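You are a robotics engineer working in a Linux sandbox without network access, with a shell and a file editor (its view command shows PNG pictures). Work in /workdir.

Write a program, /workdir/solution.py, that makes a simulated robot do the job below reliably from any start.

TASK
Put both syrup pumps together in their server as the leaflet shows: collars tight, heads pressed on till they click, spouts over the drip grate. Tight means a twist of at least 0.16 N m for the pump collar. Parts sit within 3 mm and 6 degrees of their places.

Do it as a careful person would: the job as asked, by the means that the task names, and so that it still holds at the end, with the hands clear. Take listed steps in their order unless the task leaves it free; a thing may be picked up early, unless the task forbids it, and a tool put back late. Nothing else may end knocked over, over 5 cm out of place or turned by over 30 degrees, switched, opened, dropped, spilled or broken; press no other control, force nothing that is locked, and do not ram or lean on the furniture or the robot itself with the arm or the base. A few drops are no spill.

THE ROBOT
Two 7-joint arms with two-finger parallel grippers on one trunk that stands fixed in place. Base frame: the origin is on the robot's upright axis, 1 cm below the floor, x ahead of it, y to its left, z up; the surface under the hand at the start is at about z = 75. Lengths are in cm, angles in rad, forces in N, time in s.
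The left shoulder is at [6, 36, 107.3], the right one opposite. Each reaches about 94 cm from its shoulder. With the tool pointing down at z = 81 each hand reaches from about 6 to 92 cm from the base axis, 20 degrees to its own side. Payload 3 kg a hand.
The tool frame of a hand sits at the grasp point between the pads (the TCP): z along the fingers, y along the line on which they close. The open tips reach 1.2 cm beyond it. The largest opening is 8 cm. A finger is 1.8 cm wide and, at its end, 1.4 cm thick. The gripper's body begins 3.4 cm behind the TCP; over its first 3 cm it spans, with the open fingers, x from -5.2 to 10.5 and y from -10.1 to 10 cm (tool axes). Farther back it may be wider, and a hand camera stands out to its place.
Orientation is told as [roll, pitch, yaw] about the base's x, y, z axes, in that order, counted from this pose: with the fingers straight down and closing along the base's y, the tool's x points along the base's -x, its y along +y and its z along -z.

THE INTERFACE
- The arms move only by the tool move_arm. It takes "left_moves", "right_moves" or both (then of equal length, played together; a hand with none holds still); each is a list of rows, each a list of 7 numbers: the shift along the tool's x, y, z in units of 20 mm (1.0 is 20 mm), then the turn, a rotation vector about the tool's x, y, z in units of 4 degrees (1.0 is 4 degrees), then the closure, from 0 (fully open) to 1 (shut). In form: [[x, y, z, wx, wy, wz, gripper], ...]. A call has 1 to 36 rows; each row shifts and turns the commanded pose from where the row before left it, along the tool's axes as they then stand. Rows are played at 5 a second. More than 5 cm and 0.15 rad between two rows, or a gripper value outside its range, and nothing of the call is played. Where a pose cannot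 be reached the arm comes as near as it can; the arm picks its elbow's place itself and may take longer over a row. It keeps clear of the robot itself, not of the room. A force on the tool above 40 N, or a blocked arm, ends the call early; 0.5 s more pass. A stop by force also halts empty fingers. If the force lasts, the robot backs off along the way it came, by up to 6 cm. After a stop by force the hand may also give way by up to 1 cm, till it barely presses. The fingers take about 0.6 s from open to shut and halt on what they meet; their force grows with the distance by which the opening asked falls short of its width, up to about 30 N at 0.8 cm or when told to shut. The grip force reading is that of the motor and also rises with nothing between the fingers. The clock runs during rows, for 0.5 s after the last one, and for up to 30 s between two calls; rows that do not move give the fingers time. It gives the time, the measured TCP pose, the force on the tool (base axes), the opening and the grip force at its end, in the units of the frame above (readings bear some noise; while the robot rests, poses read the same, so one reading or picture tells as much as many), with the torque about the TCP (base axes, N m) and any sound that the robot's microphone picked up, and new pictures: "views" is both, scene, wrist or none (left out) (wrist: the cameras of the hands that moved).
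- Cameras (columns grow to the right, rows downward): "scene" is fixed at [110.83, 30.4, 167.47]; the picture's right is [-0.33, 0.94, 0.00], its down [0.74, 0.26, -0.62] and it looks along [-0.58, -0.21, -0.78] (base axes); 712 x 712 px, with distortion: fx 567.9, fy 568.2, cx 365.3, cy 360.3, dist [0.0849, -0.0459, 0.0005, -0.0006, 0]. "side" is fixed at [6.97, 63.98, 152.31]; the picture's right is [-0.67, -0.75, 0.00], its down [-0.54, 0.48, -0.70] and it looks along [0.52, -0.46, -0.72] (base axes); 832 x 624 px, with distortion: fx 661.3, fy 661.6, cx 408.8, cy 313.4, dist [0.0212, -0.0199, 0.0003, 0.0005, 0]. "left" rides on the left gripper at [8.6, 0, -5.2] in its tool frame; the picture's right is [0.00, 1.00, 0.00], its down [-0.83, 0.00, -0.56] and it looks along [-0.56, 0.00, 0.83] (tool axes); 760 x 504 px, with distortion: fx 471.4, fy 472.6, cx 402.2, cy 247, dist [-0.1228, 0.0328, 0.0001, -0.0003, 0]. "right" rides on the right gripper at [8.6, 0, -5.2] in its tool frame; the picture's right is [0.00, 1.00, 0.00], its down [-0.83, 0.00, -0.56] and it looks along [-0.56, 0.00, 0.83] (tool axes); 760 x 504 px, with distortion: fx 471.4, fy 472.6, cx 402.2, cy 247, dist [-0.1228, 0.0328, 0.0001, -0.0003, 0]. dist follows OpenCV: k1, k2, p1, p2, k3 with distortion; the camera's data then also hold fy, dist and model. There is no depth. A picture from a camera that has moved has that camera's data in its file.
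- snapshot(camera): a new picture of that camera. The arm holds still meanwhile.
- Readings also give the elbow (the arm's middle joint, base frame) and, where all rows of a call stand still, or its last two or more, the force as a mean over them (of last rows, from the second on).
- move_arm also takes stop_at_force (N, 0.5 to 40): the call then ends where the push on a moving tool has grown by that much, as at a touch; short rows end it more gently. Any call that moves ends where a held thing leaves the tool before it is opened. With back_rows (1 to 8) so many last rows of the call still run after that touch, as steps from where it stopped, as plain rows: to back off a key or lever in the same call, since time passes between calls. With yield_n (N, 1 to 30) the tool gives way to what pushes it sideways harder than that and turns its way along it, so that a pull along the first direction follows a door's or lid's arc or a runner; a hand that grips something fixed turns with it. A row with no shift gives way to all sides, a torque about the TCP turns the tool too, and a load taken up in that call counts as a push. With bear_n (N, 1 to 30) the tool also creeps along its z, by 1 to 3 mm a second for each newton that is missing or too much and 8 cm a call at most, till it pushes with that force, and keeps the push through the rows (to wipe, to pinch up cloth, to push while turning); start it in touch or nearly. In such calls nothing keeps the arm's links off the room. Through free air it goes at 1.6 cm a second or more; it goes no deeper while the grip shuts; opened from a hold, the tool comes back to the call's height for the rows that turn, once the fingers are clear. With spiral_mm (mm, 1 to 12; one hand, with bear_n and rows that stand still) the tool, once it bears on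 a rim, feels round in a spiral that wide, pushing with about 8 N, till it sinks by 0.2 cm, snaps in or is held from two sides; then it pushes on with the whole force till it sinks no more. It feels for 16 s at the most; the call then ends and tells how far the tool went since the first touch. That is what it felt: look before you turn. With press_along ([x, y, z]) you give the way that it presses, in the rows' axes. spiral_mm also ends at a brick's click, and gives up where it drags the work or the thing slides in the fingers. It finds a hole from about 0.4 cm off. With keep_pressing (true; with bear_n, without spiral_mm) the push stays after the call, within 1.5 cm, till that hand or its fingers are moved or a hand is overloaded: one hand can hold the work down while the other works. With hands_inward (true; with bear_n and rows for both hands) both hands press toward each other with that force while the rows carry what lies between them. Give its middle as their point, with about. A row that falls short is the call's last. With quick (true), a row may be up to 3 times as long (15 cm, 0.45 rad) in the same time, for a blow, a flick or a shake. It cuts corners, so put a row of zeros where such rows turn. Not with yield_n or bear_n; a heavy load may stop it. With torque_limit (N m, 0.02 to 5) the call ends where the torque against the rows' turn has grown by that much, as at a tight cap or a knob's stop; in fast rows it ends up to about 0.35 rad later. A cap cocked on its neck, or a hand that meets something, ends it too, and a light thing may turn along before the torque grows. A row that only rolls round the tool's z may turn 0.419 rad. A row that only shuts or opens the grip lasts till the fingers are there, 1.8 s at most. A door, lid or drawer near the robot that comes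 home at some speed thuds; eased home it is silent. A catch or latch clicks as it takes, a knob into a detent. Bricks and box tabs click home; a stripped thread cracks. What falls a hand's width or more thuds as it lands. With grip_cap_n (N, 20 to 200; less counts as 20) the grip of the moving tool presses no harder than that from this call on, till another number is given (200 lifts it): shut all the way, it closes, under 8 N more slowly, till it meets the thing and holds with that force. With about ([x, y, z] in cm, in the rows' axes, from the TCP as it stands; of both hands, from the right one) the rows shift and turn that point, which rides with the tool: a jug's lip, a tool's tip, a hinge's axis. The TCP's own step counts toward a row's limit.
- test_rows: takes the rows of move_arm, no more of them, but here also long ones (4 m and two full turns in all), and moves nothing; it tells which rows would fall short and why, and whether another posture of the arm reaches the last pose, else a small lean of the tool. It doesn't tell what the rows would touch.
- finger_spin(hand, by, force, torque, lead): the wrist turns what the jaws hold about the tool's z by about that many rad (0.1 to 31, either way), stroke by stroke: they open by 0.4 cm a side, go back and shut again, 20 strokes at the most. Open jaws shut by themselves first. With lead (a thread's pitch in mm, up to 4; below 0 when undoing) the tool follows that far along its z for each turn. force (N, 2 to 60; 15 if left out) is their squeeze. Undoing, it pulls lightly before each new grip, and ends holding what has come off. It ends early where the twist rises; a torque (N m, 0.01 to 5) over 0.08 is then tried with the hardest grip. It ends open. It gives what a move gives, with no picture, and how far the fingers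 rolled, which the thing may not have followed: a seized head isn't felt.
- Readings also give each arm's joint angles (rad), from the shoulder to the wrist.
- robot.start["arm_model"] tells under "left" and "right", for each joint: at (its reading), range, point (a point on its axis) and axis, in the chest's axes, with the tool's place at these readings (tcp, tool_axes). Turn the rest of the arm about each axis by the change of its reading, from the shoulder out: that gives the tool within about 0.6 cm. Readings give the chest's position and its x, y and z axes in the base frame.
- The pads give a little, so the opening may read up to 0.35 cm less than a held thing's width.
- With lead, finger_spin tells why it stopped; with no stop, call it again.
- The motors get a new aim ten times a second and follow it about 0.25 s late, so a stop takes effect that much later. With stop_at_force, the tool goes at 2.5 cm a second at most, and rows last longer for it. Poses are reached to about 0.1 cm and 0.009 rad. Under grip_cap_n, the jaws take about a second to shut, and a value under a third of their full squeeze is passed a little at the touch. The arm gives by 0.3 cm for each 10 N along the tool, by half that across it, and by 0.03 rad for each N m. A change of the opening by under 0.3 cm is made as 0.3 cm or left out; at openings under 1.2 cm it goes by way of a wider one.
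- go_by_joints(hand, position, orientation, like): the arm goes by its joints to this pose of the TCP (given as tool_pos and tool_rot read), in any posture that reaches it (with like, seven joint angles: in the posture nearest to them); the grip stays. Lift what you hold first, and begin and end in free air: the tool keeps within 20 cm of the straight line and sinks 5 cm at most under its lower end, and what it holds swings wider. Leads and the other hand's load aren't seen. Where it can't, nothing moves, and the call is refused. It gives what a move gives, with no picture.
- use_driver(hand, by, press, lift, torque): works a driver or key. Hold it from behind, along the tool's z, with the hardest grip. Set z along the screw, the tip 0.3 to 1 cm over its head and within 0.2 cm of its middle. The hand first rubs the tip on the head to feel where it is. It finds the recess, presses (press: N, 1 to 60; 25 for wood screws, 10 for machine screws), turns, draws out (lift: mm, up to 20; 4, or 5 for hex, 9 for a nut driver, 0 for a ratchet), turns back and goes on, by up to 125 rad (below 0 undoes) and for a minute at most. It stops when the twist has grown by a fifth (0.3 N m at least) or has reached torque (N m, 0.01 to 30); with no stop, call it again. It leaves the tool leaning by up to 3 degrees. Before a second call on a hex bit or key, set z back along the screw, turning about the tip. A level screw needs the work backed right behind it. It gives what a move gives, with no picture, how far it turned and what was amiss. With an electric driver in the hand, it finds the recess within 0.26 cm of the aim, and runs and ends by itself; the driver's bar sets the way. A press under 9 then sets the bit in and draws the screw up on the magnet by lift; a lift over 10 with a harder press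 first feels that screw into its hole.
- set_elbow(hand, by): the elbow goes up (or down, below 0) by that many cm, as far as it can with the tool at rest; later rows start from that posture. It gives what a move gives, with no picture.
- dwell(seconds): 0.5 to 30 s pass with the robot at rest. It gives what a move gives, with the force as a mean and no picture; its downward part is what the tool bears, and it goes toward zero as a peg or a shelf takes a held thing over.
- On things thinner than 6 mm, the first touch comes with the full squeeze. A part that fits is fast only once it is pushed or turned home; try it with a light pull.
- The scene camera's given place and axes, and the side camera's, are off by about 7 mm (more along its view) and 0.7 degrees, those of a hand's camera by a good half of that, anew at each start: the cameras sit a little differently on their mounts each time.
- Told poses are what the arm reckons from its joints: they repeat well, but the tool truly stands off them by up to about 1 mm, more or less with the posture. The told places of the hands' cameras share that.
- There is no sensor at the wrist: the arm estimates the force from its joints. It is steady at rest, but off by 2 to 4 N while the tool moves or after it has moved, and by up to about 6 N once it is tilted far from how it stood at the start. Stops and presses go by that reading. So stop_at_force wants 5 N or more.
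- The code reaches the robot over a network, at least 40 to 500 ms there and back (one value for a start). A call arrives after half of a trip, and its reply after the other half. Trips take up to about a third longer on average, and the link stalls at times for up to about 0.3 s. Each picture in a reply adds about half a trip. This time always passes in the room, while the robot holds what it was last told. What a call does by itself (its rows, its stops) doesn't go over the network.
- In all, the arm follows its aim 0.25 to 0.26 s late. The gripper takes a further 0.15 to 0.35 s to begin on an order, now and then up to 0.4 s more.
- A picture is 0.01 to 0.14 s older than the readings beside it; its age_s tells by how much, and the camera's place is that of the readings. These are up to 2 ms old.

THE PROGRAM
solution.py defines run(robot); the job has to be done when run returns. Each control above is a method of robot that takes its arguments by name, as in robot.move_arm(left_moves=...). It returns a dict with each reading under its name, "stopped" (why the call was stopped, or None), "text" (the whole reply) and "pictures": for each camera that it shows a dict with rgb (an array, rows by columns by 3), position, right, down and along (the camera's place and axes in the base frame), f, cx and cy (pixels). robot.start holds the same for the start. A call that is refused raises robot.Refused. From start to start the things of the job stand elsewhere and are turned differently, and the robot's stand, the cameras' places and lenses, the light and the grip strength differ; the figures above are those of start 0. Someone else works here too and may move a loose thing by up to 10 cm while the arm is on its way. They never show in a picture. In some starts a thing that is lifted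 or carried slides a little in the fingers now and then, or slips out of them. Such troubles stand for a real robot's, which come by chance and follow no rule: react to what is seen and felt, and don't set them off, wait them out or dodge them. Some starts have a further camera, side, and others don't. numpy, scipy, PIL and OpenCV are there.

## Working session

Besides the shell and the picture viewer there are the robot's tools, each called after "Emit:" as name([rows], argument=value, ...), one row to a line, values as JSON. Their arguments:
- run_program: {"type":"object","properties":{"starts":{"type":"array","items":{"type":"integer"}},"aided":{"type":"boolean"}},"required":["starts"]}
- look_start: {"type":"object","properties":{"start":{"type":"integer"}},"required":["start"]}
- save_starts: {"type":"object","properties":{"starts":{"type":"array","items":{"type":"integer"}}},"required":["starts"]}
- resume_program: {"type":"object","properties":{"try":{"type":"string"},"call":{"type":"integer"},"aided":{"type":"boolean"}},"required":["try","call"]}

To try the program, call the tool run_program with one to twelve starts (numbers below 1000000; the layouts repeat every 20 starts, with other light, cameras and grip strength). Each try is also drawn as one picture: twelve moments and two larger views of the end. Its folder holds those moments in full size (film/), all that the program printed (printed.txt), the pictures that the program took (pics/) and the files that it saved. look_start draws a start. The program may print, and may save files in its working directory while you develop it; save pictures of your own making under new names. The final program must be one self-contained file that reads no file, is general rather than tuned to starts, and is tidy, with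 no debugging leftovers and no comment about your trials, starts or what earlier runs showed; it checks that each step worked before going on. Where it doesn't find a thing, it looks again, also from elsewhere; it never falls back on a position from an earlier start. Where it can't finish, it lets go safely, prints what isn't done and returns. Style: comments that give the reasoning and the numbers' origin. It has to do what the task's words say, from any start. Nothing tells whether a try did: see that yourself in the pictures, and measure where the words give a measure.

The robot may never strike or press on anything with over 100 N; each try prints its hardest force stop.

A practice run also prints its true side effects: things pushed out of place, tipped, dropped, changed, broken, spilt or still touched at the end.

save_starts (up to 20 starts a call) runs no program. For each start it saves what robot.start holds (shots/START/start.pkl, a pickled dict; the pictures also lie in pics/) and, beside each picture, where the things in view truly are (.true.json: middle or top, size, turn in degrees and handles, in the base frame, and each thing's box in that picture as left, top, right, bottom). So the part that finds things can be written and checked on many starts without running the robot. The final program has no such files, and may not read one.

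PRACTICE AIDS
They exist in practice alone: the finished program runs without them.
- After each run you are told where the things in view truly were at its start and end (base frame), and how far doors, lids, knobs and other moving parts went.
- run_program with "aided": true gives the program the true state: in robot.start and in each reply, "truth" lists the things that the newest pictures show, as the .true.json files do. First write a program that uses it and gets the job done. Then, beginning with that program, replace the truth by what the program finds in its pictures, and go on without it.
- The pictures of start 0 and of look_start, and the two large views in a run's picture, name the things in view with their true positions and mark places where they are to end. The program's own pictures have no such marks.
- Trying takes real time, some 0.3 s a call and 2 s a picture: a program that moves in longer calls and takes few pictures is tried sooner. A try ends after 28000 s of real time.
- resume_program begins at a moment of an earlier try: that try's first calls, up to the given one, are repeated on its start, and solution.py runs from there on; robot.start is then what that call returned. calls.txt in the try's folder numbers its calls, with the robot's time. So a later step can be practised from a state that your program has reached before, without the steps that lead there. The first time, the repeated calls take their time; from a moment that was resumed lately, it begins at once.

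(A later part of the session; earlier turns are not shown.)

```bash
cd /workdir && wc -l src/*.py && cat src/a_head.py src/b_models.py
```

```text
  103 src/a_head.py
  258 src/b_models.py
  478 src/c_vision.py
   50 src/d_space.py
  258 src/e_arm.py
  146 src/f_bench.py
  275 src/g_handling.py
  353 src/h_job.py
 1921 total
"""Puts both syrup pumps together in their server, in the order of the leaflet:
grate, barrels, balls, springs, plungers, collars, heads.

Every thing is a small model of boxes, cylinders and balls. The same models are
fitted to the hand cameras' pictures and drawn into a height map, against which
every grip and path is planned. Lengths are in cm, angles in rad, forces in N.
"""
import itertools
from dataclasses import dataclass
from functools import cache, cached_property, partial

import cv2
import numpy as np
from scipy import ndimage
from scipy.spatial.transform import Rotation


class Failed(Exception):
    """A step did not work; the text says what was seen or felt."""


# --------------------------------------------------------------------- poses

X, Y, Z = np.eye(3)
# The tool's axes at zero roll, pitch and yaw.
FINGERS_DOWN = np.diag([-1.0, 1.0, -1.0, 1.0])


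def shift(x=0.0, y=0.0, z=0.0):
    pose = np.eye(4)
    pose[:3, 3] = x, y, z
    return pose


def turn(vector):
    pose = np.eye(4)
    pose[:3, :3] = Rotation.from_rotvec(vector).as_matrix()
    return pose


def inverse(pose):
    return np.linalg.inv(pose)


def apply(pose, points):
    """Points moved by one pose, or by each of a stack of poses."""
    return points @ np.swapaxes(pose[..., :3, :3], -1, -2) + pose[..., None, :3, 3]


def rotation_vector(pose):
    return Rotation.from_matrix(pose[..., :3, :3]).as_rotvec()


def angle_between(first, second):
    return norm(rotation_vector(inverse(first) @ second))


def heading(pose):
    return np.arctan2(pose[1, 0], pose[0, 0])


def norm(vectors):
    return np.linalg.norm(vectors, axis=-1)


def unit(vectors):
    return vectors / (norm(vectors)[..., None] + 1e-12)


def wrap(angle, period=2 * np.pi):
    return (angle + period / 2) % period - period / 2


def tool_pose(position, yaw, lean=0.0):
    """A positive lean brings the wrist out along the yaw and the camera up."""
    return shift(*position) @ turn(Z * yaw) @ turn(Y * lean) @ FINGERS_DOWN


def raised(pose, height):
    return shift(z=height) @ pose


def straight(start, end, step, angle_step=0.13):
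    """Evenly spaced poses after start, up to end."""
    move = end[:3, 3] - start[:3, 3]
    spin = rotation_vector(inverse(start) @ end)
    count = int(np.ceil(max(norm(move) / step, norm(spin) / angle_step, 1)))
    return [shift(*move * f) @ start @ turn(spin * f) for f in np.arange(1, count + 1) / count]


def spaced(low, high, step):
    return np.linspace(low, high, int(np.ceil((high - low) / step - 1e-9)) + 1)


def lattice(*axes):
    return np.stack(np.meshgrid(*axes, indexing="ij"), -1)


def circle(count):
    angles = np.arange(count) * 2 * np.pi / count
    return np.c_[np.cos(angles), np.sin(angles), np.zeros(count)]


# -------------------------------------------------------------------- models

(TABLE, WHITE, BLACK, STEEL, MIRROR, HOLE, SHADE, RED, LABEL, BLUE, PEG, COIL, SHINE, PAPER, FOOD,
 FLOOR, ROBOT) = range(17)


class Solid:
    """A convex body about the origin of its frame; faces across z have the material `cap`."""

    def __init__(self, frame, half, cap, side=None):
        self.frame, self.half = frame, np.array(half, float)
        self.cap, self.side = cap, cap if side is None else side
        self.corners = lattice(*[(-h, h) for h in self.half]).reshape(-1, 3)

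    def moved(self, pose):
        return type(self)(pose @ self.frame, self.half, self.cap, self.side)

    def slab(self, axis, origin, rays):
        slope = np.where(abs(rays[:, axis]) < 1e-9, 1e-9, rays[:, axis])
        middle, half = -origin[..., axis] / slope, self.half[axis] / abs(slope)
        return middle - half, middle + half

    def round_span(self, origin, rays):
        a, b = (rays ** 2).sum(-1) + 1e-12, (rays * origin).sum(-1)
        square = b * b - a * ((origin ** 2).sum(-1) - self.half[0] ** 2)
        root = np.where(square > 0, np.sqrt(abs(square)), -np.inf)
        return (-b - root) / a, (-b + root) / a

    def hit(self, origin, rays):
        """How far along each ray the body begins (inf for a miss), and its material there."""
        side_in, side_out = self.side_span(origin, rays)
        cap_in, cap_out = self.slab(2, origin, rays)
        enter = np.maximum(side_in, cap_in)
        met = (enter < np.minimum(side_out, cap_out)) & (enter > 0)
        return np.where(met, enter, np.inf), np.where(cap_in > side_in, self.cap, self.side)


class Box(Solid):
    def side_span(self, origin, rays):
        (x_in, x_out), (y_in, y_out) = self.slab(0, origin, rays), self.slab(1, origin, rays)
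        return np.maximum(x_in, y_in), np.minimum(x_out, y_out)

    def edges(self, eye, step):
        """Points on the lines that can show as edges, and their directions."""
        points, directions = [], []
        for axis in range(3):
            count = int(2 * self.half[axis] / step)
            axes = [(-h, h) if h > 0.02 else (h,) for h in self.half]
            axes[axis] = (np.arange(count) - (count - 1) / 2) * step
            points.append(lattice(*axes).reshape(-1, 3))
            directions.append(np.tile(np.eye(3)[axis], (len(points[-1]), 1)))
        return np.vstack(points), np.vstack(directions)

    def skin(self, step):
        points = lattice(*[spaced(-h, h, step) for h in self.half]).reshape(-1, 3)
        return points[(abs(points) > self.half - 1e-6).any(1)]


class Cylinder(Solid):
    def side_span(self, origin, rays):
        return self.round_span(origin[..., :2], rays[:, :2])

    def rim(self, step):
        return circle(max(12, int(2 * np.pi * self.half[0] / step)))

    def edges(self, eye, step):
        radius, _, half = self.half
        rim = self.rim(step)
        ends = (-half, half) if half > 0.02 else (half,)
        points = [rim * radius + Z * end for end in ends]
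        directions = [np.cross(Z, rim) for _ in ends]
        if norm(eye[:2]) > radius:
            count = int(2 * half / step)
            line = np.outer((np.arange(count) - (count - 1) / 2) * step, Z)
            for sign in (-1, 1):
                angle = np.arctan2(eye[1], eye[0]) + sign * np.arccos(radius / norm(eye[:2]))
                points.append(line + radius * np.array([np.cos(angle), np.sin(angle), 0]))
                directions.append(np.tile(Z, (count, 1)))
        return np.vstack(points), np.vstack(directions)

    def skin(self, step):
        radius, _, half = self.half
        rim = self.rim(step) * radius
        return np.vstack([rim + Z * z for z in spaced(-half, half, step)]
                         + [rim[::2] / 2 + Z * z for z in (-half, half)])


class Ball(Solid):
    def side_span(self, origin, rays):
        return self.round_span(origin, rays)

    def edges(self, eye, step):
        across = unit(np.cross(eye, X + 0.1 * Y))
        rim = circle(16) @ [across, np.cross(unit(eye), across), unit(eye)]
        return rim * self.half[0], np.cross(unit(eye), rim)

    def skin(self, step):
        return unit(Box.skin(self, step)) * self.half[0]


def box(x, y, z, cap, side=None, frame=np.eye(4)):
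    spans = np.array([x, y, z], float)
    return Box(frame @ shift(*spans.mean(1)), np.ptp(spans, axis=1) / 2, cap, side)


def cylinder(radius, low, high, cap, side=None, frame=np.eye(4)):
    return Cylinder(frame @ shift(z=(low + high) / 2), (radius, radius, (high - low) / 2),
                    cap, side)


# All sizes are measured on the parts themselves. Each frame has its origin under the part
# as it stands upright. The server's front, and so the spouts, face its -y. Holes are drawn
# as thin dark patches. Steel that faces up mirrors the bright ceiling (STEEL), upright steel
# mirrors the table (MIRROR).
TABLE_DEPTH = 70
WELLS = ((-5.6, 3.7), (5.6, 3.7))
SERVER_TOP = 11.2
RECESS_Y, RECESS_FLOOR, TRAY_RIM = -5.9, 0.9, 1.6
SHAPES = {
    "server": [box((-11.8, 11.8), (-2.3, 9.7), (0, SERVER_TOP), STEEL, MIRROR),
               box((-11.8, 11.8), (-9.7, -2.3), (0, TRAY_RIM), BLACK),
               box((-11.0, 11.0), (-2.32, -2.3), (2.7, 10.3), LABEL)]
    + [box((x - 3.8, x + 3.8), (y - 3.8, y + 3.8), (SERVER_TOP, SERVER_TOP + 0.01), HOLE)
       for x, y in WELLS],
    "grate": [box((-10, 10), (-2.8, 2.8), (0, 1.8), STEEL, MIRROR)],
    "barrel": [cylinder(2.7, 0, 0.4, WHITE), cylinder(1.7, 0.4, 11.6, WHITE),
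               box((-3.65, 3.65), (-3.65, 3.65), (8.7, 9.45), BLACK),
               box((-4.4, 4.4), (-4.4, 4.4), (9.45, 9.8), BLACK),
               cylinder(1.25, 11.6, 11.61, SHADE)],
    # Of the 1.6 cm ball only the part that mirrors the ceiling stands out. By the law of
    # reflection that looks like a ball of 0.7 times its size, 0.37 radii above its middle.
    "ball": [Ball(shift(z=1.09), (0.56, 0.56, 0.56), SHINE)],
    "spring": [cylinder(1.12, 0, 4.5, COIL)],
    "plunger": [cylinder(1.2, 0, 2.8, WHITE), cylinder(0.7, 2.8, 8.65, MIRROR),
                cylinder(0.6, 8.65, 8.8, STEEL)],
    "collar": [cylinder(2.3, 0, 2.2, STEEL, MIRROR), cylinder(0.75, 2.2, 2.21, HOLE),
               cylinder(1.8, -0.01, 0, MIRROR)],
    "head": [cylinder(1.7, 0, 2.8, RED),
             cylinder(0.46, 1.5, 9.6, RED, frame=shift(z=1.8) @ turn(X * np.pi / 2)),
             cylinder(0.45, 0, 1.8, RED, frame=shift(y=-9.55))],
    "board": [box((-8, 8), (-10, 10), (0, 0.8), BLUE)]
    + [cylinder(radius, 0.8, top, BLUE, PEG, shift(x, y)) for x in (-4, 4)
       for y, radius, top in ((6.8, 1.65, 1.6), (-0.2, 0.75, 2.0), (-6.8, 0.9, 1.1))],
    "leaflet": [box((-21, 21), (0, 30.5), (-0.03, 0), PAPER,
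                    frame=shift(y=-9.6, z=0.1) @ turn(X * np.pi / 3)),
                box((-21, 21), (-9.5, 9.65), (0, 0.03), PAPER)],
    "waffle": [box((-4.1, 4.1), (-2.75, 2.75), (0, 2.2), FOOD),
               box((0.2, 3.7), (-2.3, 2.3), (2.2, 2.21), PAPER)],
    "cup": [cylinder(2.7, 0, 3.4, FOOD)],
    # Whatever shows past the table's near, far and left edge, from its near left corner.
    "floor": [box(x, y, (-0.01, 0), FLOOR) for x, y in (
        ((-150, 0), (-250, 0)), ((TABLE_DEPTH, 250), (-250, 0)), ((-150, 250), (0, 150)))],
}
# How many there are of each, in the order of the search: large and plain things first.
COUNTS = {"board": 1, "server": 1, "leaflet": 2, "grate": 1, "barrel": 2, "head": 2, "cup": 1,
          "waffle": 1, "collar": 2, "plunger": 2, "spring": 2, "ball": 2}
SHARP_EDGED = ("board", "server", "grate", "barrel", "collar")

# The hand in the tool's frame, measured on pictures of one hand taken by the other: body,
# the block on its back, camera, camera strut, wrist.
PALM = 3.45
FINGER_TIP = 1.2
HAND = [box((-2.0, 2.0), (-10.2, 10.2), (-6.0, -PALM), ROBOT),
        box((-2.7, 2.7), (-10.4, 10.4), (-15.0, -6.0), ROBOT),
        box((-5.2, -2.0), (-1.6, 1.6), (-8.2, -4.5), ROBOT),
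        box((-1.35, 1.35), (-1.35, 1.35), (-2.6, 0), ROBOT,
            frame=shift(8.65, 0, -5.3) @ turn(Y * -0.596)),
        box((2.7, 8.5), (-0.5, 0.5), (-9.8, -7.2), ROBOT),
        cylinder(4.6, -29.0, -11.0, WHITE)]
# The camera's frame (picture right, picture down, view) in the tool's frame, as told.
CAMERA = shift(8.68, 0, -5.2) @ turn(Y * -0.597) @ turn(Z * np.pi / 2)


def fingers(gap, margin=0.0):
    """The finger's end and its knuckle on either side of this opening."""
    frames = [turn(Z * angle) @ shift(y=gap / 2) for angle in (0, np.pi)]
    return [Box(solid.frame, solid.half + margin, ROBOT) for frame in frames for solid in (
        box((-0.9, 0.9), (0, 1.45), (-0.8, FINGER_TIP), ROBOT, frame=frame),
        box((-1.05, 1.05), (0.9, 2.7), (-PALM, -0.8), ROBOT, frame=frame))]


@dataclass(eq=False)
class Thing:
    kind: str
    pose: np.ndarray
    solids: list = None
    fitted: tuple = None  # once a part sits in the server: its place there

    def __post_init__(self):
        self.solids = self.solids or SHAPES[self.kind]

    @property
    def position(self):
        return self.pose[:3, 3]

    @property
    def lies(self):
        return abs(self.pose[2, 2]) < 0.7

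    @cached_property
    def bounds(self):
        corners = np.vstack([apply(s.frame, s.corners) for s in self.solids])
        return np.array([corners.min(0), corners.max(0)])

    @property
    def middle(self):
        return apply(self.pose, self.bounds).mean(0)

    @cached_property
    def radius(self):
        return norm(np.ptp(self.bounds, axis=0)) / 2


def skin(solids, step):
    return np.vstack([apply(solid.frame, solid.skin(step)) for solid in solids])


def cast(things, origin, rays):
    """For each unit ray: distance, material and index of the first thing that it meets."""
    depth = np.full(len(rays), np.inf)
    material, owner = np.full(len(rays), TABLE), np.full(len(rays), -1)
    origin = np.broadcast_to(origin, rays.shape)
    for index, thing in enumerate(things):
        offset = thing.middle - origin
        miss = np.einsum("ij,ij->i", offset, offset) - np.einsum("ij,ij->i", offset, rays) ** 2
        close = np.flatnonzero(miss < thing.radius ** 2)
        if len(close) == 0:
            continue
        starts, ways = origin[close], rays[close]
        for solid in thing.solids:
            frame = thing.pose @ solid.frame
            axes = frame[:3, :3]
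            distance, face = solid.hit((starts - frame[:3, 3]) @ axes, ways @ axes)
            nearer = distance < depth[close]
            won = close[nearer]
            depth[won], material[won], owner[won] = distance[nearer], face[nearer], index
    return depth, material, owner


def lying(kind, tilt):
    """The part tipped about its x axis and set down on the ground, its middle over the origin."""
    tipped = Thing(kind, turn(X * tilt))
    lowest = apply(tipped.pose, skin(tipped.solids, 0.2))[:, 2].min()
    return shift(*-tipped.middle[:2], -lowest) @ tipped.pose


# The ways a thing can rest, each with the turn about the vertical after which it looks the
# same (0 for a round thing). The tilts follow from the widths of the two ends.
UPRIGHT = np.eye(4)
RESTS = {kind: [(UPRIGHT, 2 * np.pi)] for kind in SHAPES} | {
    "grate": [(UPRIGHT, np.pi)],
    "barrel": [(UPRIGHT, np.pi / 2), (lying("barrel", 1.39), 2 * np.pi)],
    "ball": [(UPRIGHT, 0)],
    "spring": [(UPRIGHT, 0), (lying("spring", np.pi / 2), np.pi)],
    "plunger": [(UPRIGHT, 0), (lying("plunger", 1.655), 2 * np.pi)],
    "collar": [(UPRIGHT, 0)],
    "cup": [(UPRIGHT, 0)],
}
```

```bash
cd /workdir && cat src/c_vision.py
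```

```text
# ------------------------------------------------------------------ pictures

# A pixel is described by four logarithmic figures, each less that of the table in the same
# camera, so that exposure and colour cast drop out: light, warmth (red over blue), redness
# (red over green, beyond what goes with the warmth) and fine detail. Anything grey is 0.24
# cooler than the brown table. The ranges hold nine tenths of each material's pixels.
ANY = (-9, 9)
GREY, PLAIN = (-0.31, -0.16), (-0.04, 0.04)
LOOKS = {
    TABLE: ((-0.8, 0.2), (-0.05, 0.14), PLAIN, ANY),
    WHITE: ((0.0, 9), (-0.3, -0.09), PLAIN, ANY),
    BLACK: ((-9, -0.05), GREY, PLAIN, ANY),
    STEEL: ((0.1, 9), GREY, PLAIN, ANY),
    MIRROR: ((-0.8, 0.7), (-0.5, 0.12), PLAIN, ANY),
    HOLE: ((-9, 0.0), (-0.35, -0.1), PLAIN, ANY),
    SHADE: ((-9, 0.15), (-0.3, -0.1), PLAIN, ANY),
    RED: (ANY, (0.25, 9), (0.2, 9), ANY),
    LABEL: (ANY, (0.0, 9), (0.1, 9), ANY),
    BLUE: (ANY, (-0.8, -0.53), (-0.08, 0.04), ANY),
    PEG: ((-9, 0.1), (-0.9, -0.53), (-0.08, 0.04), (0.03, 9)),
    COIL: (ANY, (-0.42, -0.12), PLAIN, (0.06, 9)),
    SHINE: ((0.1, 9), (-0.48, -0.12), PLAIN, (0.04, 9)),
    PAPER: ((0.15, 9), (-0.25, -0.12), PLAIN, ANY),
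    FOOD: (ANY, ANY, (-9, -0.12), ANY),
    FLOOR: (ANY, ANY, ANY, ANY),
    ROBOT: (ANY, ANY, ANY, ANY),
}
LOOK_LOW, LOOK_HIGH = np.array([LOOKS[key] for key in sorted(LOOKS)], np.float32).transpose(2, 0, 1)
LOOK_SPREAD = np.array([0.17, 0.045, 0.05, 0.02], np.float32)


def looks_like(colours, material):
    """From 1 inside the material's ranges to 0 far outside them."""
    excess = np.maximum(LOOK_LOW[material] - colours, colours - LOOK_HIGH[material])
    excess = np.maximum(excess, 0) / LOOK_SPREAD
    return np.exp(-0.5 * np.einsum("...i,...i", excess, excess))


def sample(image, pixels):
    return cv2.remap(image, pixels.astype(np.float32), None, cv2.INTER_LINEAR,
                     borderMode=cv2.BORDER_REPLICATE)


class Camera:
    """A hand's camera: its lens, how it truly sits on its mount, and how it sees the table."""

    def __init__(self, picture, tool):
        self.focal = np.array([picture["f"], picture.get("fy", picture["f"])])
        self.centre = np.array([picture["cx"], picture["cy"]])
        self.distortion = np.array(picture.get("dist", np.zeros(5)), float)
        self.size = np.array(picture["rgb"].shape[1::-1])
        self.mount = inverse(tool) @ told_pose(picture)
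        self.error = np.eye(4)
        self.table_colour = np.zeros(4, np.float32)

    def bend(self, x, y):
        k1, k2, p1, p2, k3 = self.distortion
        square = x * x + y * y
        gain = 1 + square * (k1 + square * (k2 + square * k3))
        return np.stack([x * gain + 2 * p1 * x * y + p2 * (square + 2 * x * x),
                         y * gain + 2 * p2 * x * y + p1 * (square + 2 * y * y)], -1)

    def pixels(self, points):
        depth = np.maximum(points[..., 2], 0.5)
        return self.bend(points[..., 0] / depth, points[..., 1] / depth) * self.focal + self.centre

    def rays(self, pixels):
        bent = flat = (pixels - self.centre) / self.focal
        for _ in range(6):
            flat = flat + bent - self.bend(*flat.T)
        return unit(np.c_[flat, np.ones(len(flat))])

    @cached_property
    def grid(self):
        """Every second pixel, as a picture, and their rays."""
        pixels = lattice(*[np.arange(0, n, Search.STRIDE) for n in self.size]).swapaxes(0, 1)
        return pixels, self.rays(pixels.reshape(-1, 2))


def told_pose(picture):
    axes = np.transpose([picture["right"], picture["down"], picture["along"]])
    return shift(*picture["position"]) @ turn(rotation_vector(axes))


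class View:
    """One picture with the pose of the camera, and of the fingers and their load in it."""

    def __init__(self, picture, camera, gap, load=None):
        self.rgb, self.camera, self.told = picture["rgb"], camera, told_pose(picture)
        self.tool = self.told @ inverse(camera.mount)
        self.in_hand = [Thing("fingers", self.tool, fingers(gap, 0.2))]
        if load:
            self.in_hand.append(Thing(load.kind, self.tool @ load.pose))
        self.figures = {}

    @property
    def pose(self):
        return self.told @ self.camera.error

    @property
    def eye(self):
        return self.pose[:3, 3]

    def pixels(self, points):
        return self.camera.pixels(apply(inverse(self.pose), points))

    def rays(self, pixels):
        return self.camera.rays(pixels) @ self.pose[:3, :3].T

    def shows(self, pixels, border=2):
        return ((pixels > border) & (pixels < self.camera.size - 1 - border)).all(-1)

    def may_show(self, thing):
        x, y, z = apply(inverse(self.pose), thing.middle)[0]
        # The picture spans about 45 degrees to either side and 32 degrees up and down.
        return max(abs(x) - z, abs(y) - 0.62 * z) < 1.2 * thing.radius

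    def colours(self, pixels, blur=1):
        """The four figures of LOOKS at these pixels."""
        if blur not in self.figures:
            def smooth(image, sigma):
                return cv2.GaussianBlur(image, None, sigma * blur)

            rgb = self.rgb.astype(np.float32) + 8  # keeps the grain of black pixels small
            red, green, blue = cv2.split(np.log(smooth(rgb, 1.2)))
            light = np.log(smooth(rgb.mean(-1), 0.7))
            detail = smooth(abs(light - smooth(light, 2.0)), 2.0)
            self.figures[blur] = cv2.merge(
                [light, red - blue, red - green - 0.55 * (red - blue), detail])
        return sample(self.figures[blur], pixels) - self.camera.table_colour


class Outline:
    """The edges that a thing should show in one view, and the steps in the picture near them."""

    def __init__(self, thing, view, world, reach):
        self.thing, self.view = thing, view
        pixel_size = norm(thing.middle - view.eye) / view.camera.focal[0]
        step = max(4 * pixel_size, thing.radius / 30)
        # A spring's coils and a ball's highlights only merge into an outline at 1 mm a pixel.
        self.blur = max(1, round(0.1 / pixel_size)) if thing.kind in ("spring", "ball") else 1
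        points, ahead = [], []
        for solid in thing.solids:
            frame = thing.pose @ solid.frame
            local, directions = solid.edges(apply(inverse(frame), view.eye)[0], step)
            points.append(apply(frame, local))
            ahead.append(apply(frame, local + 0.01 * directions))
        points, ahead = np.vstack(points), np.vstack(ahead)
        shown = view.shows(view.pixels(points), 6)
        points, pixels = points[shown], view.pixels(points[shown])
        normals = unit(view.pixels(ahead[shown]) - pixels)[:, ::-1] * (1, -1)
        rays = np.vstack([unit(points - view.eye), view.rays(pixels - 0.4 * normals),
                          view.rays(pixels + 0.4 * normals)])
        depth, material, _ = (found.reshape(3, -1)
                              for found in cast([*world, *view.in_hand], view.eye, rays))
        real = ((depth[0] > norm(points - view.eye) - 0.1) & (material[1] != material[2])
                & (material != ROBOT).all(0))
        self.points, self.pixels, self.normals = points[real], pixels[real], normals[real]
        self.sides = material[1:, real]
        if real.any():
            # Pixels across the edge for each cm that its point moves along x, y and z.
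            moved = view.pixels(self.points[:, None] + 0.01 * np.eye(3)) - self.pixels[:, None]
            self.rates = np.einsum("nij,nj->ni", moved, self.normals) / 0.01 / self.blur
            self.scale = norm(self.rates)
            self.find_steps(int(reach * self.scale.max()) + 6)

    def find_steps(self, length):
        """Weighs each step across the edge by its height and by the colours on its two sides."""
        offsets = np.arange(-length, length + 1)
        across = self.blur * offsets[:, None] * self.normals[:, None]
        colours = self.view.colours(self.pixels[:, None] + across, self.blur)
        light = np.exp(colours[..., 0])
        # In units of what the table's own mottling gives from one pixel to the next.
        slope = np.hypot(np.gradient(light, axis=1) / light.mean(1, keepdims=True) / 0.008,
                         norm(np.gradient(colours[..., 1:3], axis=1)) / 0.006)
        before, peak, after = slope[:, 2:-4], slope[:, 3:-3], slope[:, 4:-2]
        fits = (looks_like(colours[:, :-6], self.sides[0][:, None])
                * looks_like(colours[:, 6:], self.sides[1][:, None]))
        self.weights = (((peak > before) & (peak >= after)) * peak ** 2 / (peak ** 2 + 16)
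                        * (0.1 + 0.9 * fits))
        self.offsets = offsets[3:-3] + np.clip(
            (after - before) / (2 * abs(2 * peak - before - after) + 1e-6), -0.5, 0.5)

    def match(self, moved, window):
        """Where each edge point is drawn to, how firmly, and the width of its window in pixels."""
        width = np.maximum(window * self.scale, 1.0)
        pull = self.weights * np.exp(-0.5 * ((self.offsets - moved[:, None]) / width[:, None]) ** 2)
        share = pull ** 2 + 1e-12
        return (share * self.offsets).sum(1) / share.sum(1), pull.max(1), width

    def rates_about(self, centre, axes):
        """The edges' movement for shifts along, and turns about, these axes through the centre."""
        return np.c_[self.rates @ axes, np.cross(self.points - centre, self.rates) @ axes]


# How far a pose may be off before the fit, as shifts along and turns about x, y and z.
ON_THE_TABLE = (0.5, 0.5, 0, 0, 0, 0.1)
SIDEWAYS = (0.1, 0.1, 0, 0, 0, 0)
UP_AND_DOWN = (0, 0, 0.5, 0, 0, 0)
ON_THE_MOUNT = (0.4, 0.4, 0.4, 0.007, 0.007, 0.007)


class Scene:
    """What is known of the table and of the things on it."""

    def __init__(self):
        self.table = 74.2  # a first guess from the robot's description; calibrate() measures it
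        self.doubt = 0.4  # how far the cameras may be off, until then
        self.corner = None  # the frame at the table's near left corner
        self.things = []

    def all(self, *kinds):
        return [thing for thing in self.things if thing.kind in kinds]

    @property
    def server(self):
        return self.all("server")[0]

    def with_contents(self, thing):
        return [thing] + [part for part in self.things if part.fitted and thing.kind == "server"]

    def without(self, *things):
        return [thing for thing in self.things if thing not in things]

    def ground(self, points):
        """The height of table or drying board under the points."""
        height = np.full(points.shape[:-1], self.table)
        for board in self.all("board"):
            plate = board.solids[0].half
            local = (points[..., :2] - board.position[:2]) @ board.pose[:2, :2]
            height = height + 2 * plate[2] * (abs(local) < plate[:2]).all(-1)
        return height

    def inside_border(self, points):
        """How far the points lie inside the table's edge."""
        ahead, left = np.moveaxis((points[..., :2] - self.corner[:2, 3]) @ self.corner[:2, :2], -1, 0)
        return np.minimum(np.minimum(ahead, TABLE_DEPTH - ahead), -left)

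    def find_table(self, views):
        """Takes the table's colour from the middle of the work area, and its edge from that."""
        # Farther out than this the leaflet hides much of the table.
        cells = lattice(np.arange(5.0, 72), np.arange(-60.0, 85), [self.table])[:, :, 0]
        middle = (abs(cells[..., :2] - (55, 0)) < (18, 50)).all(-1)
        pixels = {view: view.pixels(cells) for view in views}
        for camera in {view.camera for view in views}:
            camera.table_colour += np.median(np.vstack(
                [view.colours(pixels[view])[view.shows(pixels[view]) & middle]
                 for view in views if view.camera is camera]), 0)
        seen = sum(view.shows(pixels[view]) for view in views)
        brown = sum(view.shows(pixels[view]) * looks_like(view.colours(pixels[view]), TABLE)
                    for view in views)
        # Far to the right the floor is lit so warmly that it can pass for the table.
        evidence = ((brown - 0.55 * seen) / (seen + 0.5) * (cells[..., 1] > -30)).ravel()
        cells, best = cells.reshape(-1, 3), -np.inf
        steps = np.arange(-120.0, 120)
        for yaw in np.arange(-0.4, 0.4, 0.01):
            ahead, left = (cells[:, :2] @ turn(Z * yaw)[:2, :2]).T
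            inside = np.histogram2d(-ahead, left, steps, weights=evidence)[0].cumsum(0).cumsum(1)
            if inside.max() > best:
                best, (i, j) = inside.max(), np.unravel_index(inside.argmax(), inside.shape)
                self.corner = turn(Z * yaw) @ shift(-steps[i + 1], steps[j + 1])
        self.things = [Thing("floor", raised(self.corner, self.table))]

    def calibrate(self, views):
        """Fits the cameras' mounts and the table's height to the large things in the views."""
        self.find_table(views)
        search = Search(self, views)
        for kind in ("board", "server", "leaflet", "grate", "barrel"):
            search.find(kind, COUNTS[kind])
        self.doubt = 0.04
        for reach in (1.5, 0.5):
            self.fit(self.all(*SHARP_EDGED), views, reach, calibrate=True)
        self.things = self.all("floor")
        self.find_missing(views)
        self.fit(self.all(*SHARP_EDGED), views, 0.4, calibrate=True)

    def missing(self):
        return [kind for kind, count in COUNTS.items() if len(self.all(kind)) < count]

    def find_missing(self, views):
        search = Search(self, views)
        for kind in self.missing():
            search.find(kind, COUNTS[kind] - len(self.all(kind)))

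    def find_again(self, thing, views, *area):
        """Searches the views for a thing that has left its place; True if it is found."""
        group, back = self.with_contents(thing), inverse(thing.pose)
        solids = [solid.moved(back @ part.pose) for part in group for solid in part.solids]
        self.things = self.without(*group)
        found = Search(self, views, *area).find(thing.kind, 1, solids)
        self.things = self.without(*found) + group
        for whole, part in itertools.product(found, group):
            part.pose = whole.pose @ back @ part.pose
        return bool(found)

    def refine(self, thing, views, freedom=ON_THE_TABLE):
        """Fits a thing on the table, which takes its contents along; returns the support."""
        back = inverse(thing.pose)
        support = self.fit([thing], views, 0.8, freedom)
        for part in self.with_contents(thing)[1:]:
            part.pose = thing.pose @ back @ part.pose
        return support

    def support(self, things, views):
        return self.fit(things, views, 0.3, np.zeros(6))

    def vanished(self, view):
        """The things in whose place the view shows the bare table or board."""
        pixels, rays = view.camera.grid
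        things = [thing for thing in [*self.things, *view.in_hand] if view.may_show(thing)]
        depth, material, owner = cast(things, view.eye, rays @ view.pose[:3, :3].T)
        colours = view.colours(pixels).reshape(-1, 4)
        bare = (np.maximum(looks_like(colours, TABLE), looks_like(colours, BLUE))
                > looks_like(colours, material) + 0.5)
        area = (Search.STRIDE * depth / view.camera.focal[0]) ** 2
        gone = []
        for index, thing in enumerate(things):
            own = (owner == index) & (material != MIRROR)
            # Most of a small thing; of a large one, a strip of 20 square cm.
            if (thing in self.things and thing.kind not in ("floor", "leaflet")
                    and area[own & bare].sum() > min(0.6 * area[own].sum() + 0.25, 20)):
                gone.append(thing)
        return gone

    def fit(self, things, views, reach, freedom=ON_THE_TABLE, axes=np.eye(3), calibrate=False):
        """Moves the things, from up to `reach` off, until their edges lie on the pictures' edges.

        With calibrate, the cameras' mounts and the table's height are fitted along with them.
        Returns the share of the expected edges that the pictures bear out.
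        """
        world = self.without(*things) + things
        cameras = list({view.camera: None for view in views}) if calibrate else []
        block = {owner: slice(6 * k, 6 * k + 6) for k, owner in enumerate(things + cameras)}
        count = 6 * len(block) + 1
        for span in (reach, reach / 3):
            outlines = [Outline(thing, view, world, span) for thing in things for view in views
                        if view.may_show(thing)]
            rates = {line: np.zeros((len(line.points), count))
                     for line in outlines if len(line.points)}
            if not rates:
                return 0.0
            for line, rate in rates.items():
                view = line.view
                rate[:, block[line.thing]] = line.rates_about(line.thing.middle, axes) * freedom
                if calibrate:
                    rate[:, block[view.camera]] = (-line.rates_about(view.eye, view.pose[:3, :3])
                                                   * ON_THE_MOUNT)
                    rate[:, -1] = line.rates[:, 2]
            change = np.zeros(count)
            for window in np.geomspace(span * 0.7, max(span / 8, self.doubt), 7):
                normal, drive = np.eye(count), np.zeros(count)
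                for line, rate in rates.items():
                    target, firmness, width = line.match(rate @ change, window)
                    weighted = rate.T * firmness / width ** 2
                    normal += weighted @ rate
                    drive += weighted @ target
                change = np.linalg.solve(normal, drive)
            for thing in things:
                move, spin = (change[block[thing]] * freedom).reshape(2, 3) @ axes.T
                about = shift(*thing.middle)
                thing.pose = shift(*move) @ about @ turn(spin) @ inverse(about) @ thing.pose
            for camera in cameras:
                move, spin = (change[block[camera]] * ON_THE_MOUNT).reshape(2, 3)
                camera.error = camera.error @ shift(*move) @ turn(spin)
            self.table += change[-1]
            for thing in world:
                thing.pose = raised(thing.pose, change[-1])
        support = np.concatenate([line.match(rate @ change, self.doubt + 0.04)[1]
                                  for line, rate in rates.items()])
        return support.sum() / (len(support) + 3)


class Search:
    """Looks for things in what the known things leave unexplained in a set of views."""

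    STRIDE = 2

    def __init__(self, scene, views, centre=(64, -15), half=(46, 85)):
        self.scene, self.views, self.centre, self.half = scene, views, centre, half
        self.rays, self.colours, self.depth, self.material = {}, {}, {}, {}
        for view in views:
            pixels, rays = view.camera.grid
            self.rays[view] = rays @ view.pose[:3, :3].T
            self.colours[view] = view.colours(pixels)
            self.depth[view] = np.full(pixels.shape[:2], 999, np.float32)
            self.material[view] = np.full(pixels.shape[:2], TABLE)
            self.explain([*scene.things, *view.in_hand], view)

    def explain(self, things, view):
        depth, material, _ = (found.reshape(self.depth[view].shape) for found in cast(
            [thing for thing in things if view.may_show(thing)], view.eye, self.rays[view]))
        nearer = depth < self.depth[view]
        self.depth[view][nearer], self.material[view][nearer] = depth[nearer], material[nearer]

    def gain(self, view, material):
        """For each pixel: how much better the material fits than what is known there, how much
        that counts, and the known depth. Only the table and the board are plain enough to
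        count in full."""
        colours, known = self.colours[view], self.material[view]
        known = np.select([known == TABLE, np.isin(known, (BLUE, PEG))], [TABLE, BLUE], FLOOR)
        weight = np.where(known == FLOOR, 0.3, 1).astype(np.float32)
        return cv2.merge([(looks_like(colours, material) - looks_like(colours, known)) * weight,
                          weight, self.depth[view]])

    @staticmethod
    def template(thing):
        """Surface points, with their materials, as often as they show from above."""
        random = np.random.default_rng(0)
        aims = apply(thing.pose, random.uniform(*thing.bounds, (1500, 3)))
        rays = unit(np.c_[random.uniform(-0.6, 0.6, (1500, 2)), -np.ones(1500)])
        depth, material, _ = cast([thing], aims - 60 * rays, rays)
        hits = np.flatnonzero(np.isfinite(depth))[:160]
        return aims[hits] + (depth[hits, None] - 60) * rays[hits], material[hits]

    def evidence(self, points, material, gains):
        """How much better the material explains what the views show at these points."""
        total, seen = 0.0, 0.7
        for view in self.views:
            if (view, material) not in gains:
                gains[view, material] = self.gain(view, material)
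            pixels = view.pixels(points)
            gain, weight, depth = cv2.split(sample(gains[view, material], pixels / self.STRIDE))
            visible = view.shows(pixels) & (depth > norm(points - view.eye))
            total, seen = total + gain * visible, seen + weight * visible
        return total / seen

    def candidates(self, model, period, count):
        """The best places and turns for a thing that rests as the model does."""
        step = max(0.4, model.radius / 13)
        points, materials = self.template(model)
        margin = int(norm(points[:, :2]).max() / step) + 1
        counts = (np.array(self.half) / step).astype(int)
        cells = self.centre + step * lattice(*[np.arange(-n, n + 1) for n in counts + margin])
        ground, gains = self.scene.ground(cells), {}
        keys = list(zip(np.rint(points[:, 2] / (2.5 * step) - 0.01) * 2.5 * step, materials))
        layers = {key: self.evidence(np.dstack([cells, ground + key[0]]), key[1], gains)
                  for key in set(keys)}
        poses = [turn(Z * yaw) for yaw in np.arange(0, period + 1e-6, 1.5 / margin)]
        scores = np.zeros((len(poses), *2 * counts + 1), np.float32)
        for score, pose in zip(scores, poses):
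            corners = np.rint(apply(pose, points)[:, :2] / step).astype(int) + margin
            for (i, j), key in zip(corners, keys):
                score += layers[key][i:i + score.shape[0], j:j + score.shape[1]] / len(keys)
        # A thing stands out from its surroundings; a spot on something larger does not.
        around = (1, 4 * margin + 1, 4 * margin + 1)
        scores -= 1.5 * ndimage.uniform_filter(scores.clip(0), around, mode="constant")
        best_nearby = ndimage.maximum_filter(scores, 7, mode=("wrap", "nearest", "nearest"))
        peaks = np.argwhere((scores == best_nearby) & (scores > 0.03))
        for k, i, j in sorted(peaks, key=lambda peak: -scores[tuple(peak)])[:count]:
            cell = i + margin, j + margin
            pose = shift(*cells[cell], ground[cell]) @ poses[k] @ model.pose
            yield scores[k, i, j], Thing(model.kind, pose, model.solids)

    def find(self, kind, count=1, solids=None):
        """Adds up to `count` things of this kind to the scene, and returns them."""
        rated, found = [], []
        for rest, period in RESTS[kind]:
            for score, thing in self.candidates(Thing(kind, rest, solids), period, count + 4):
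                reach = 0.5 + thing.radius / 12 + 2 * self.scene.doubt
                rated.append((score, self.scene.fit([thing], self.views, reach), thing))
        for score, support, thing in sorted(rated, key=lambda entry: -entry[0] * entry[1]):
            apart = all(norm(thing.middle - other.middle) > 1.5
                        and norm(thing.position - other.position) > 1.5 for other in found)
            if len(found) < count and apart and is_convincing(kind, score, support):
                found.append(thing)
        self.scene.things += found
        for view in self.views:
            self.explain(found, view)
        return found


def is_convincing(kind, score, support):
    """True things show 0.5 to 0.8 of their edges, and chance patterns about 0.3."""
    if kind in ("waffle", "cup"):
        return score > 0.2  # their soft shapes are known by colour alone
    return support > 0.36 and (kind == "leaflet" or score * support > 0.08)
```

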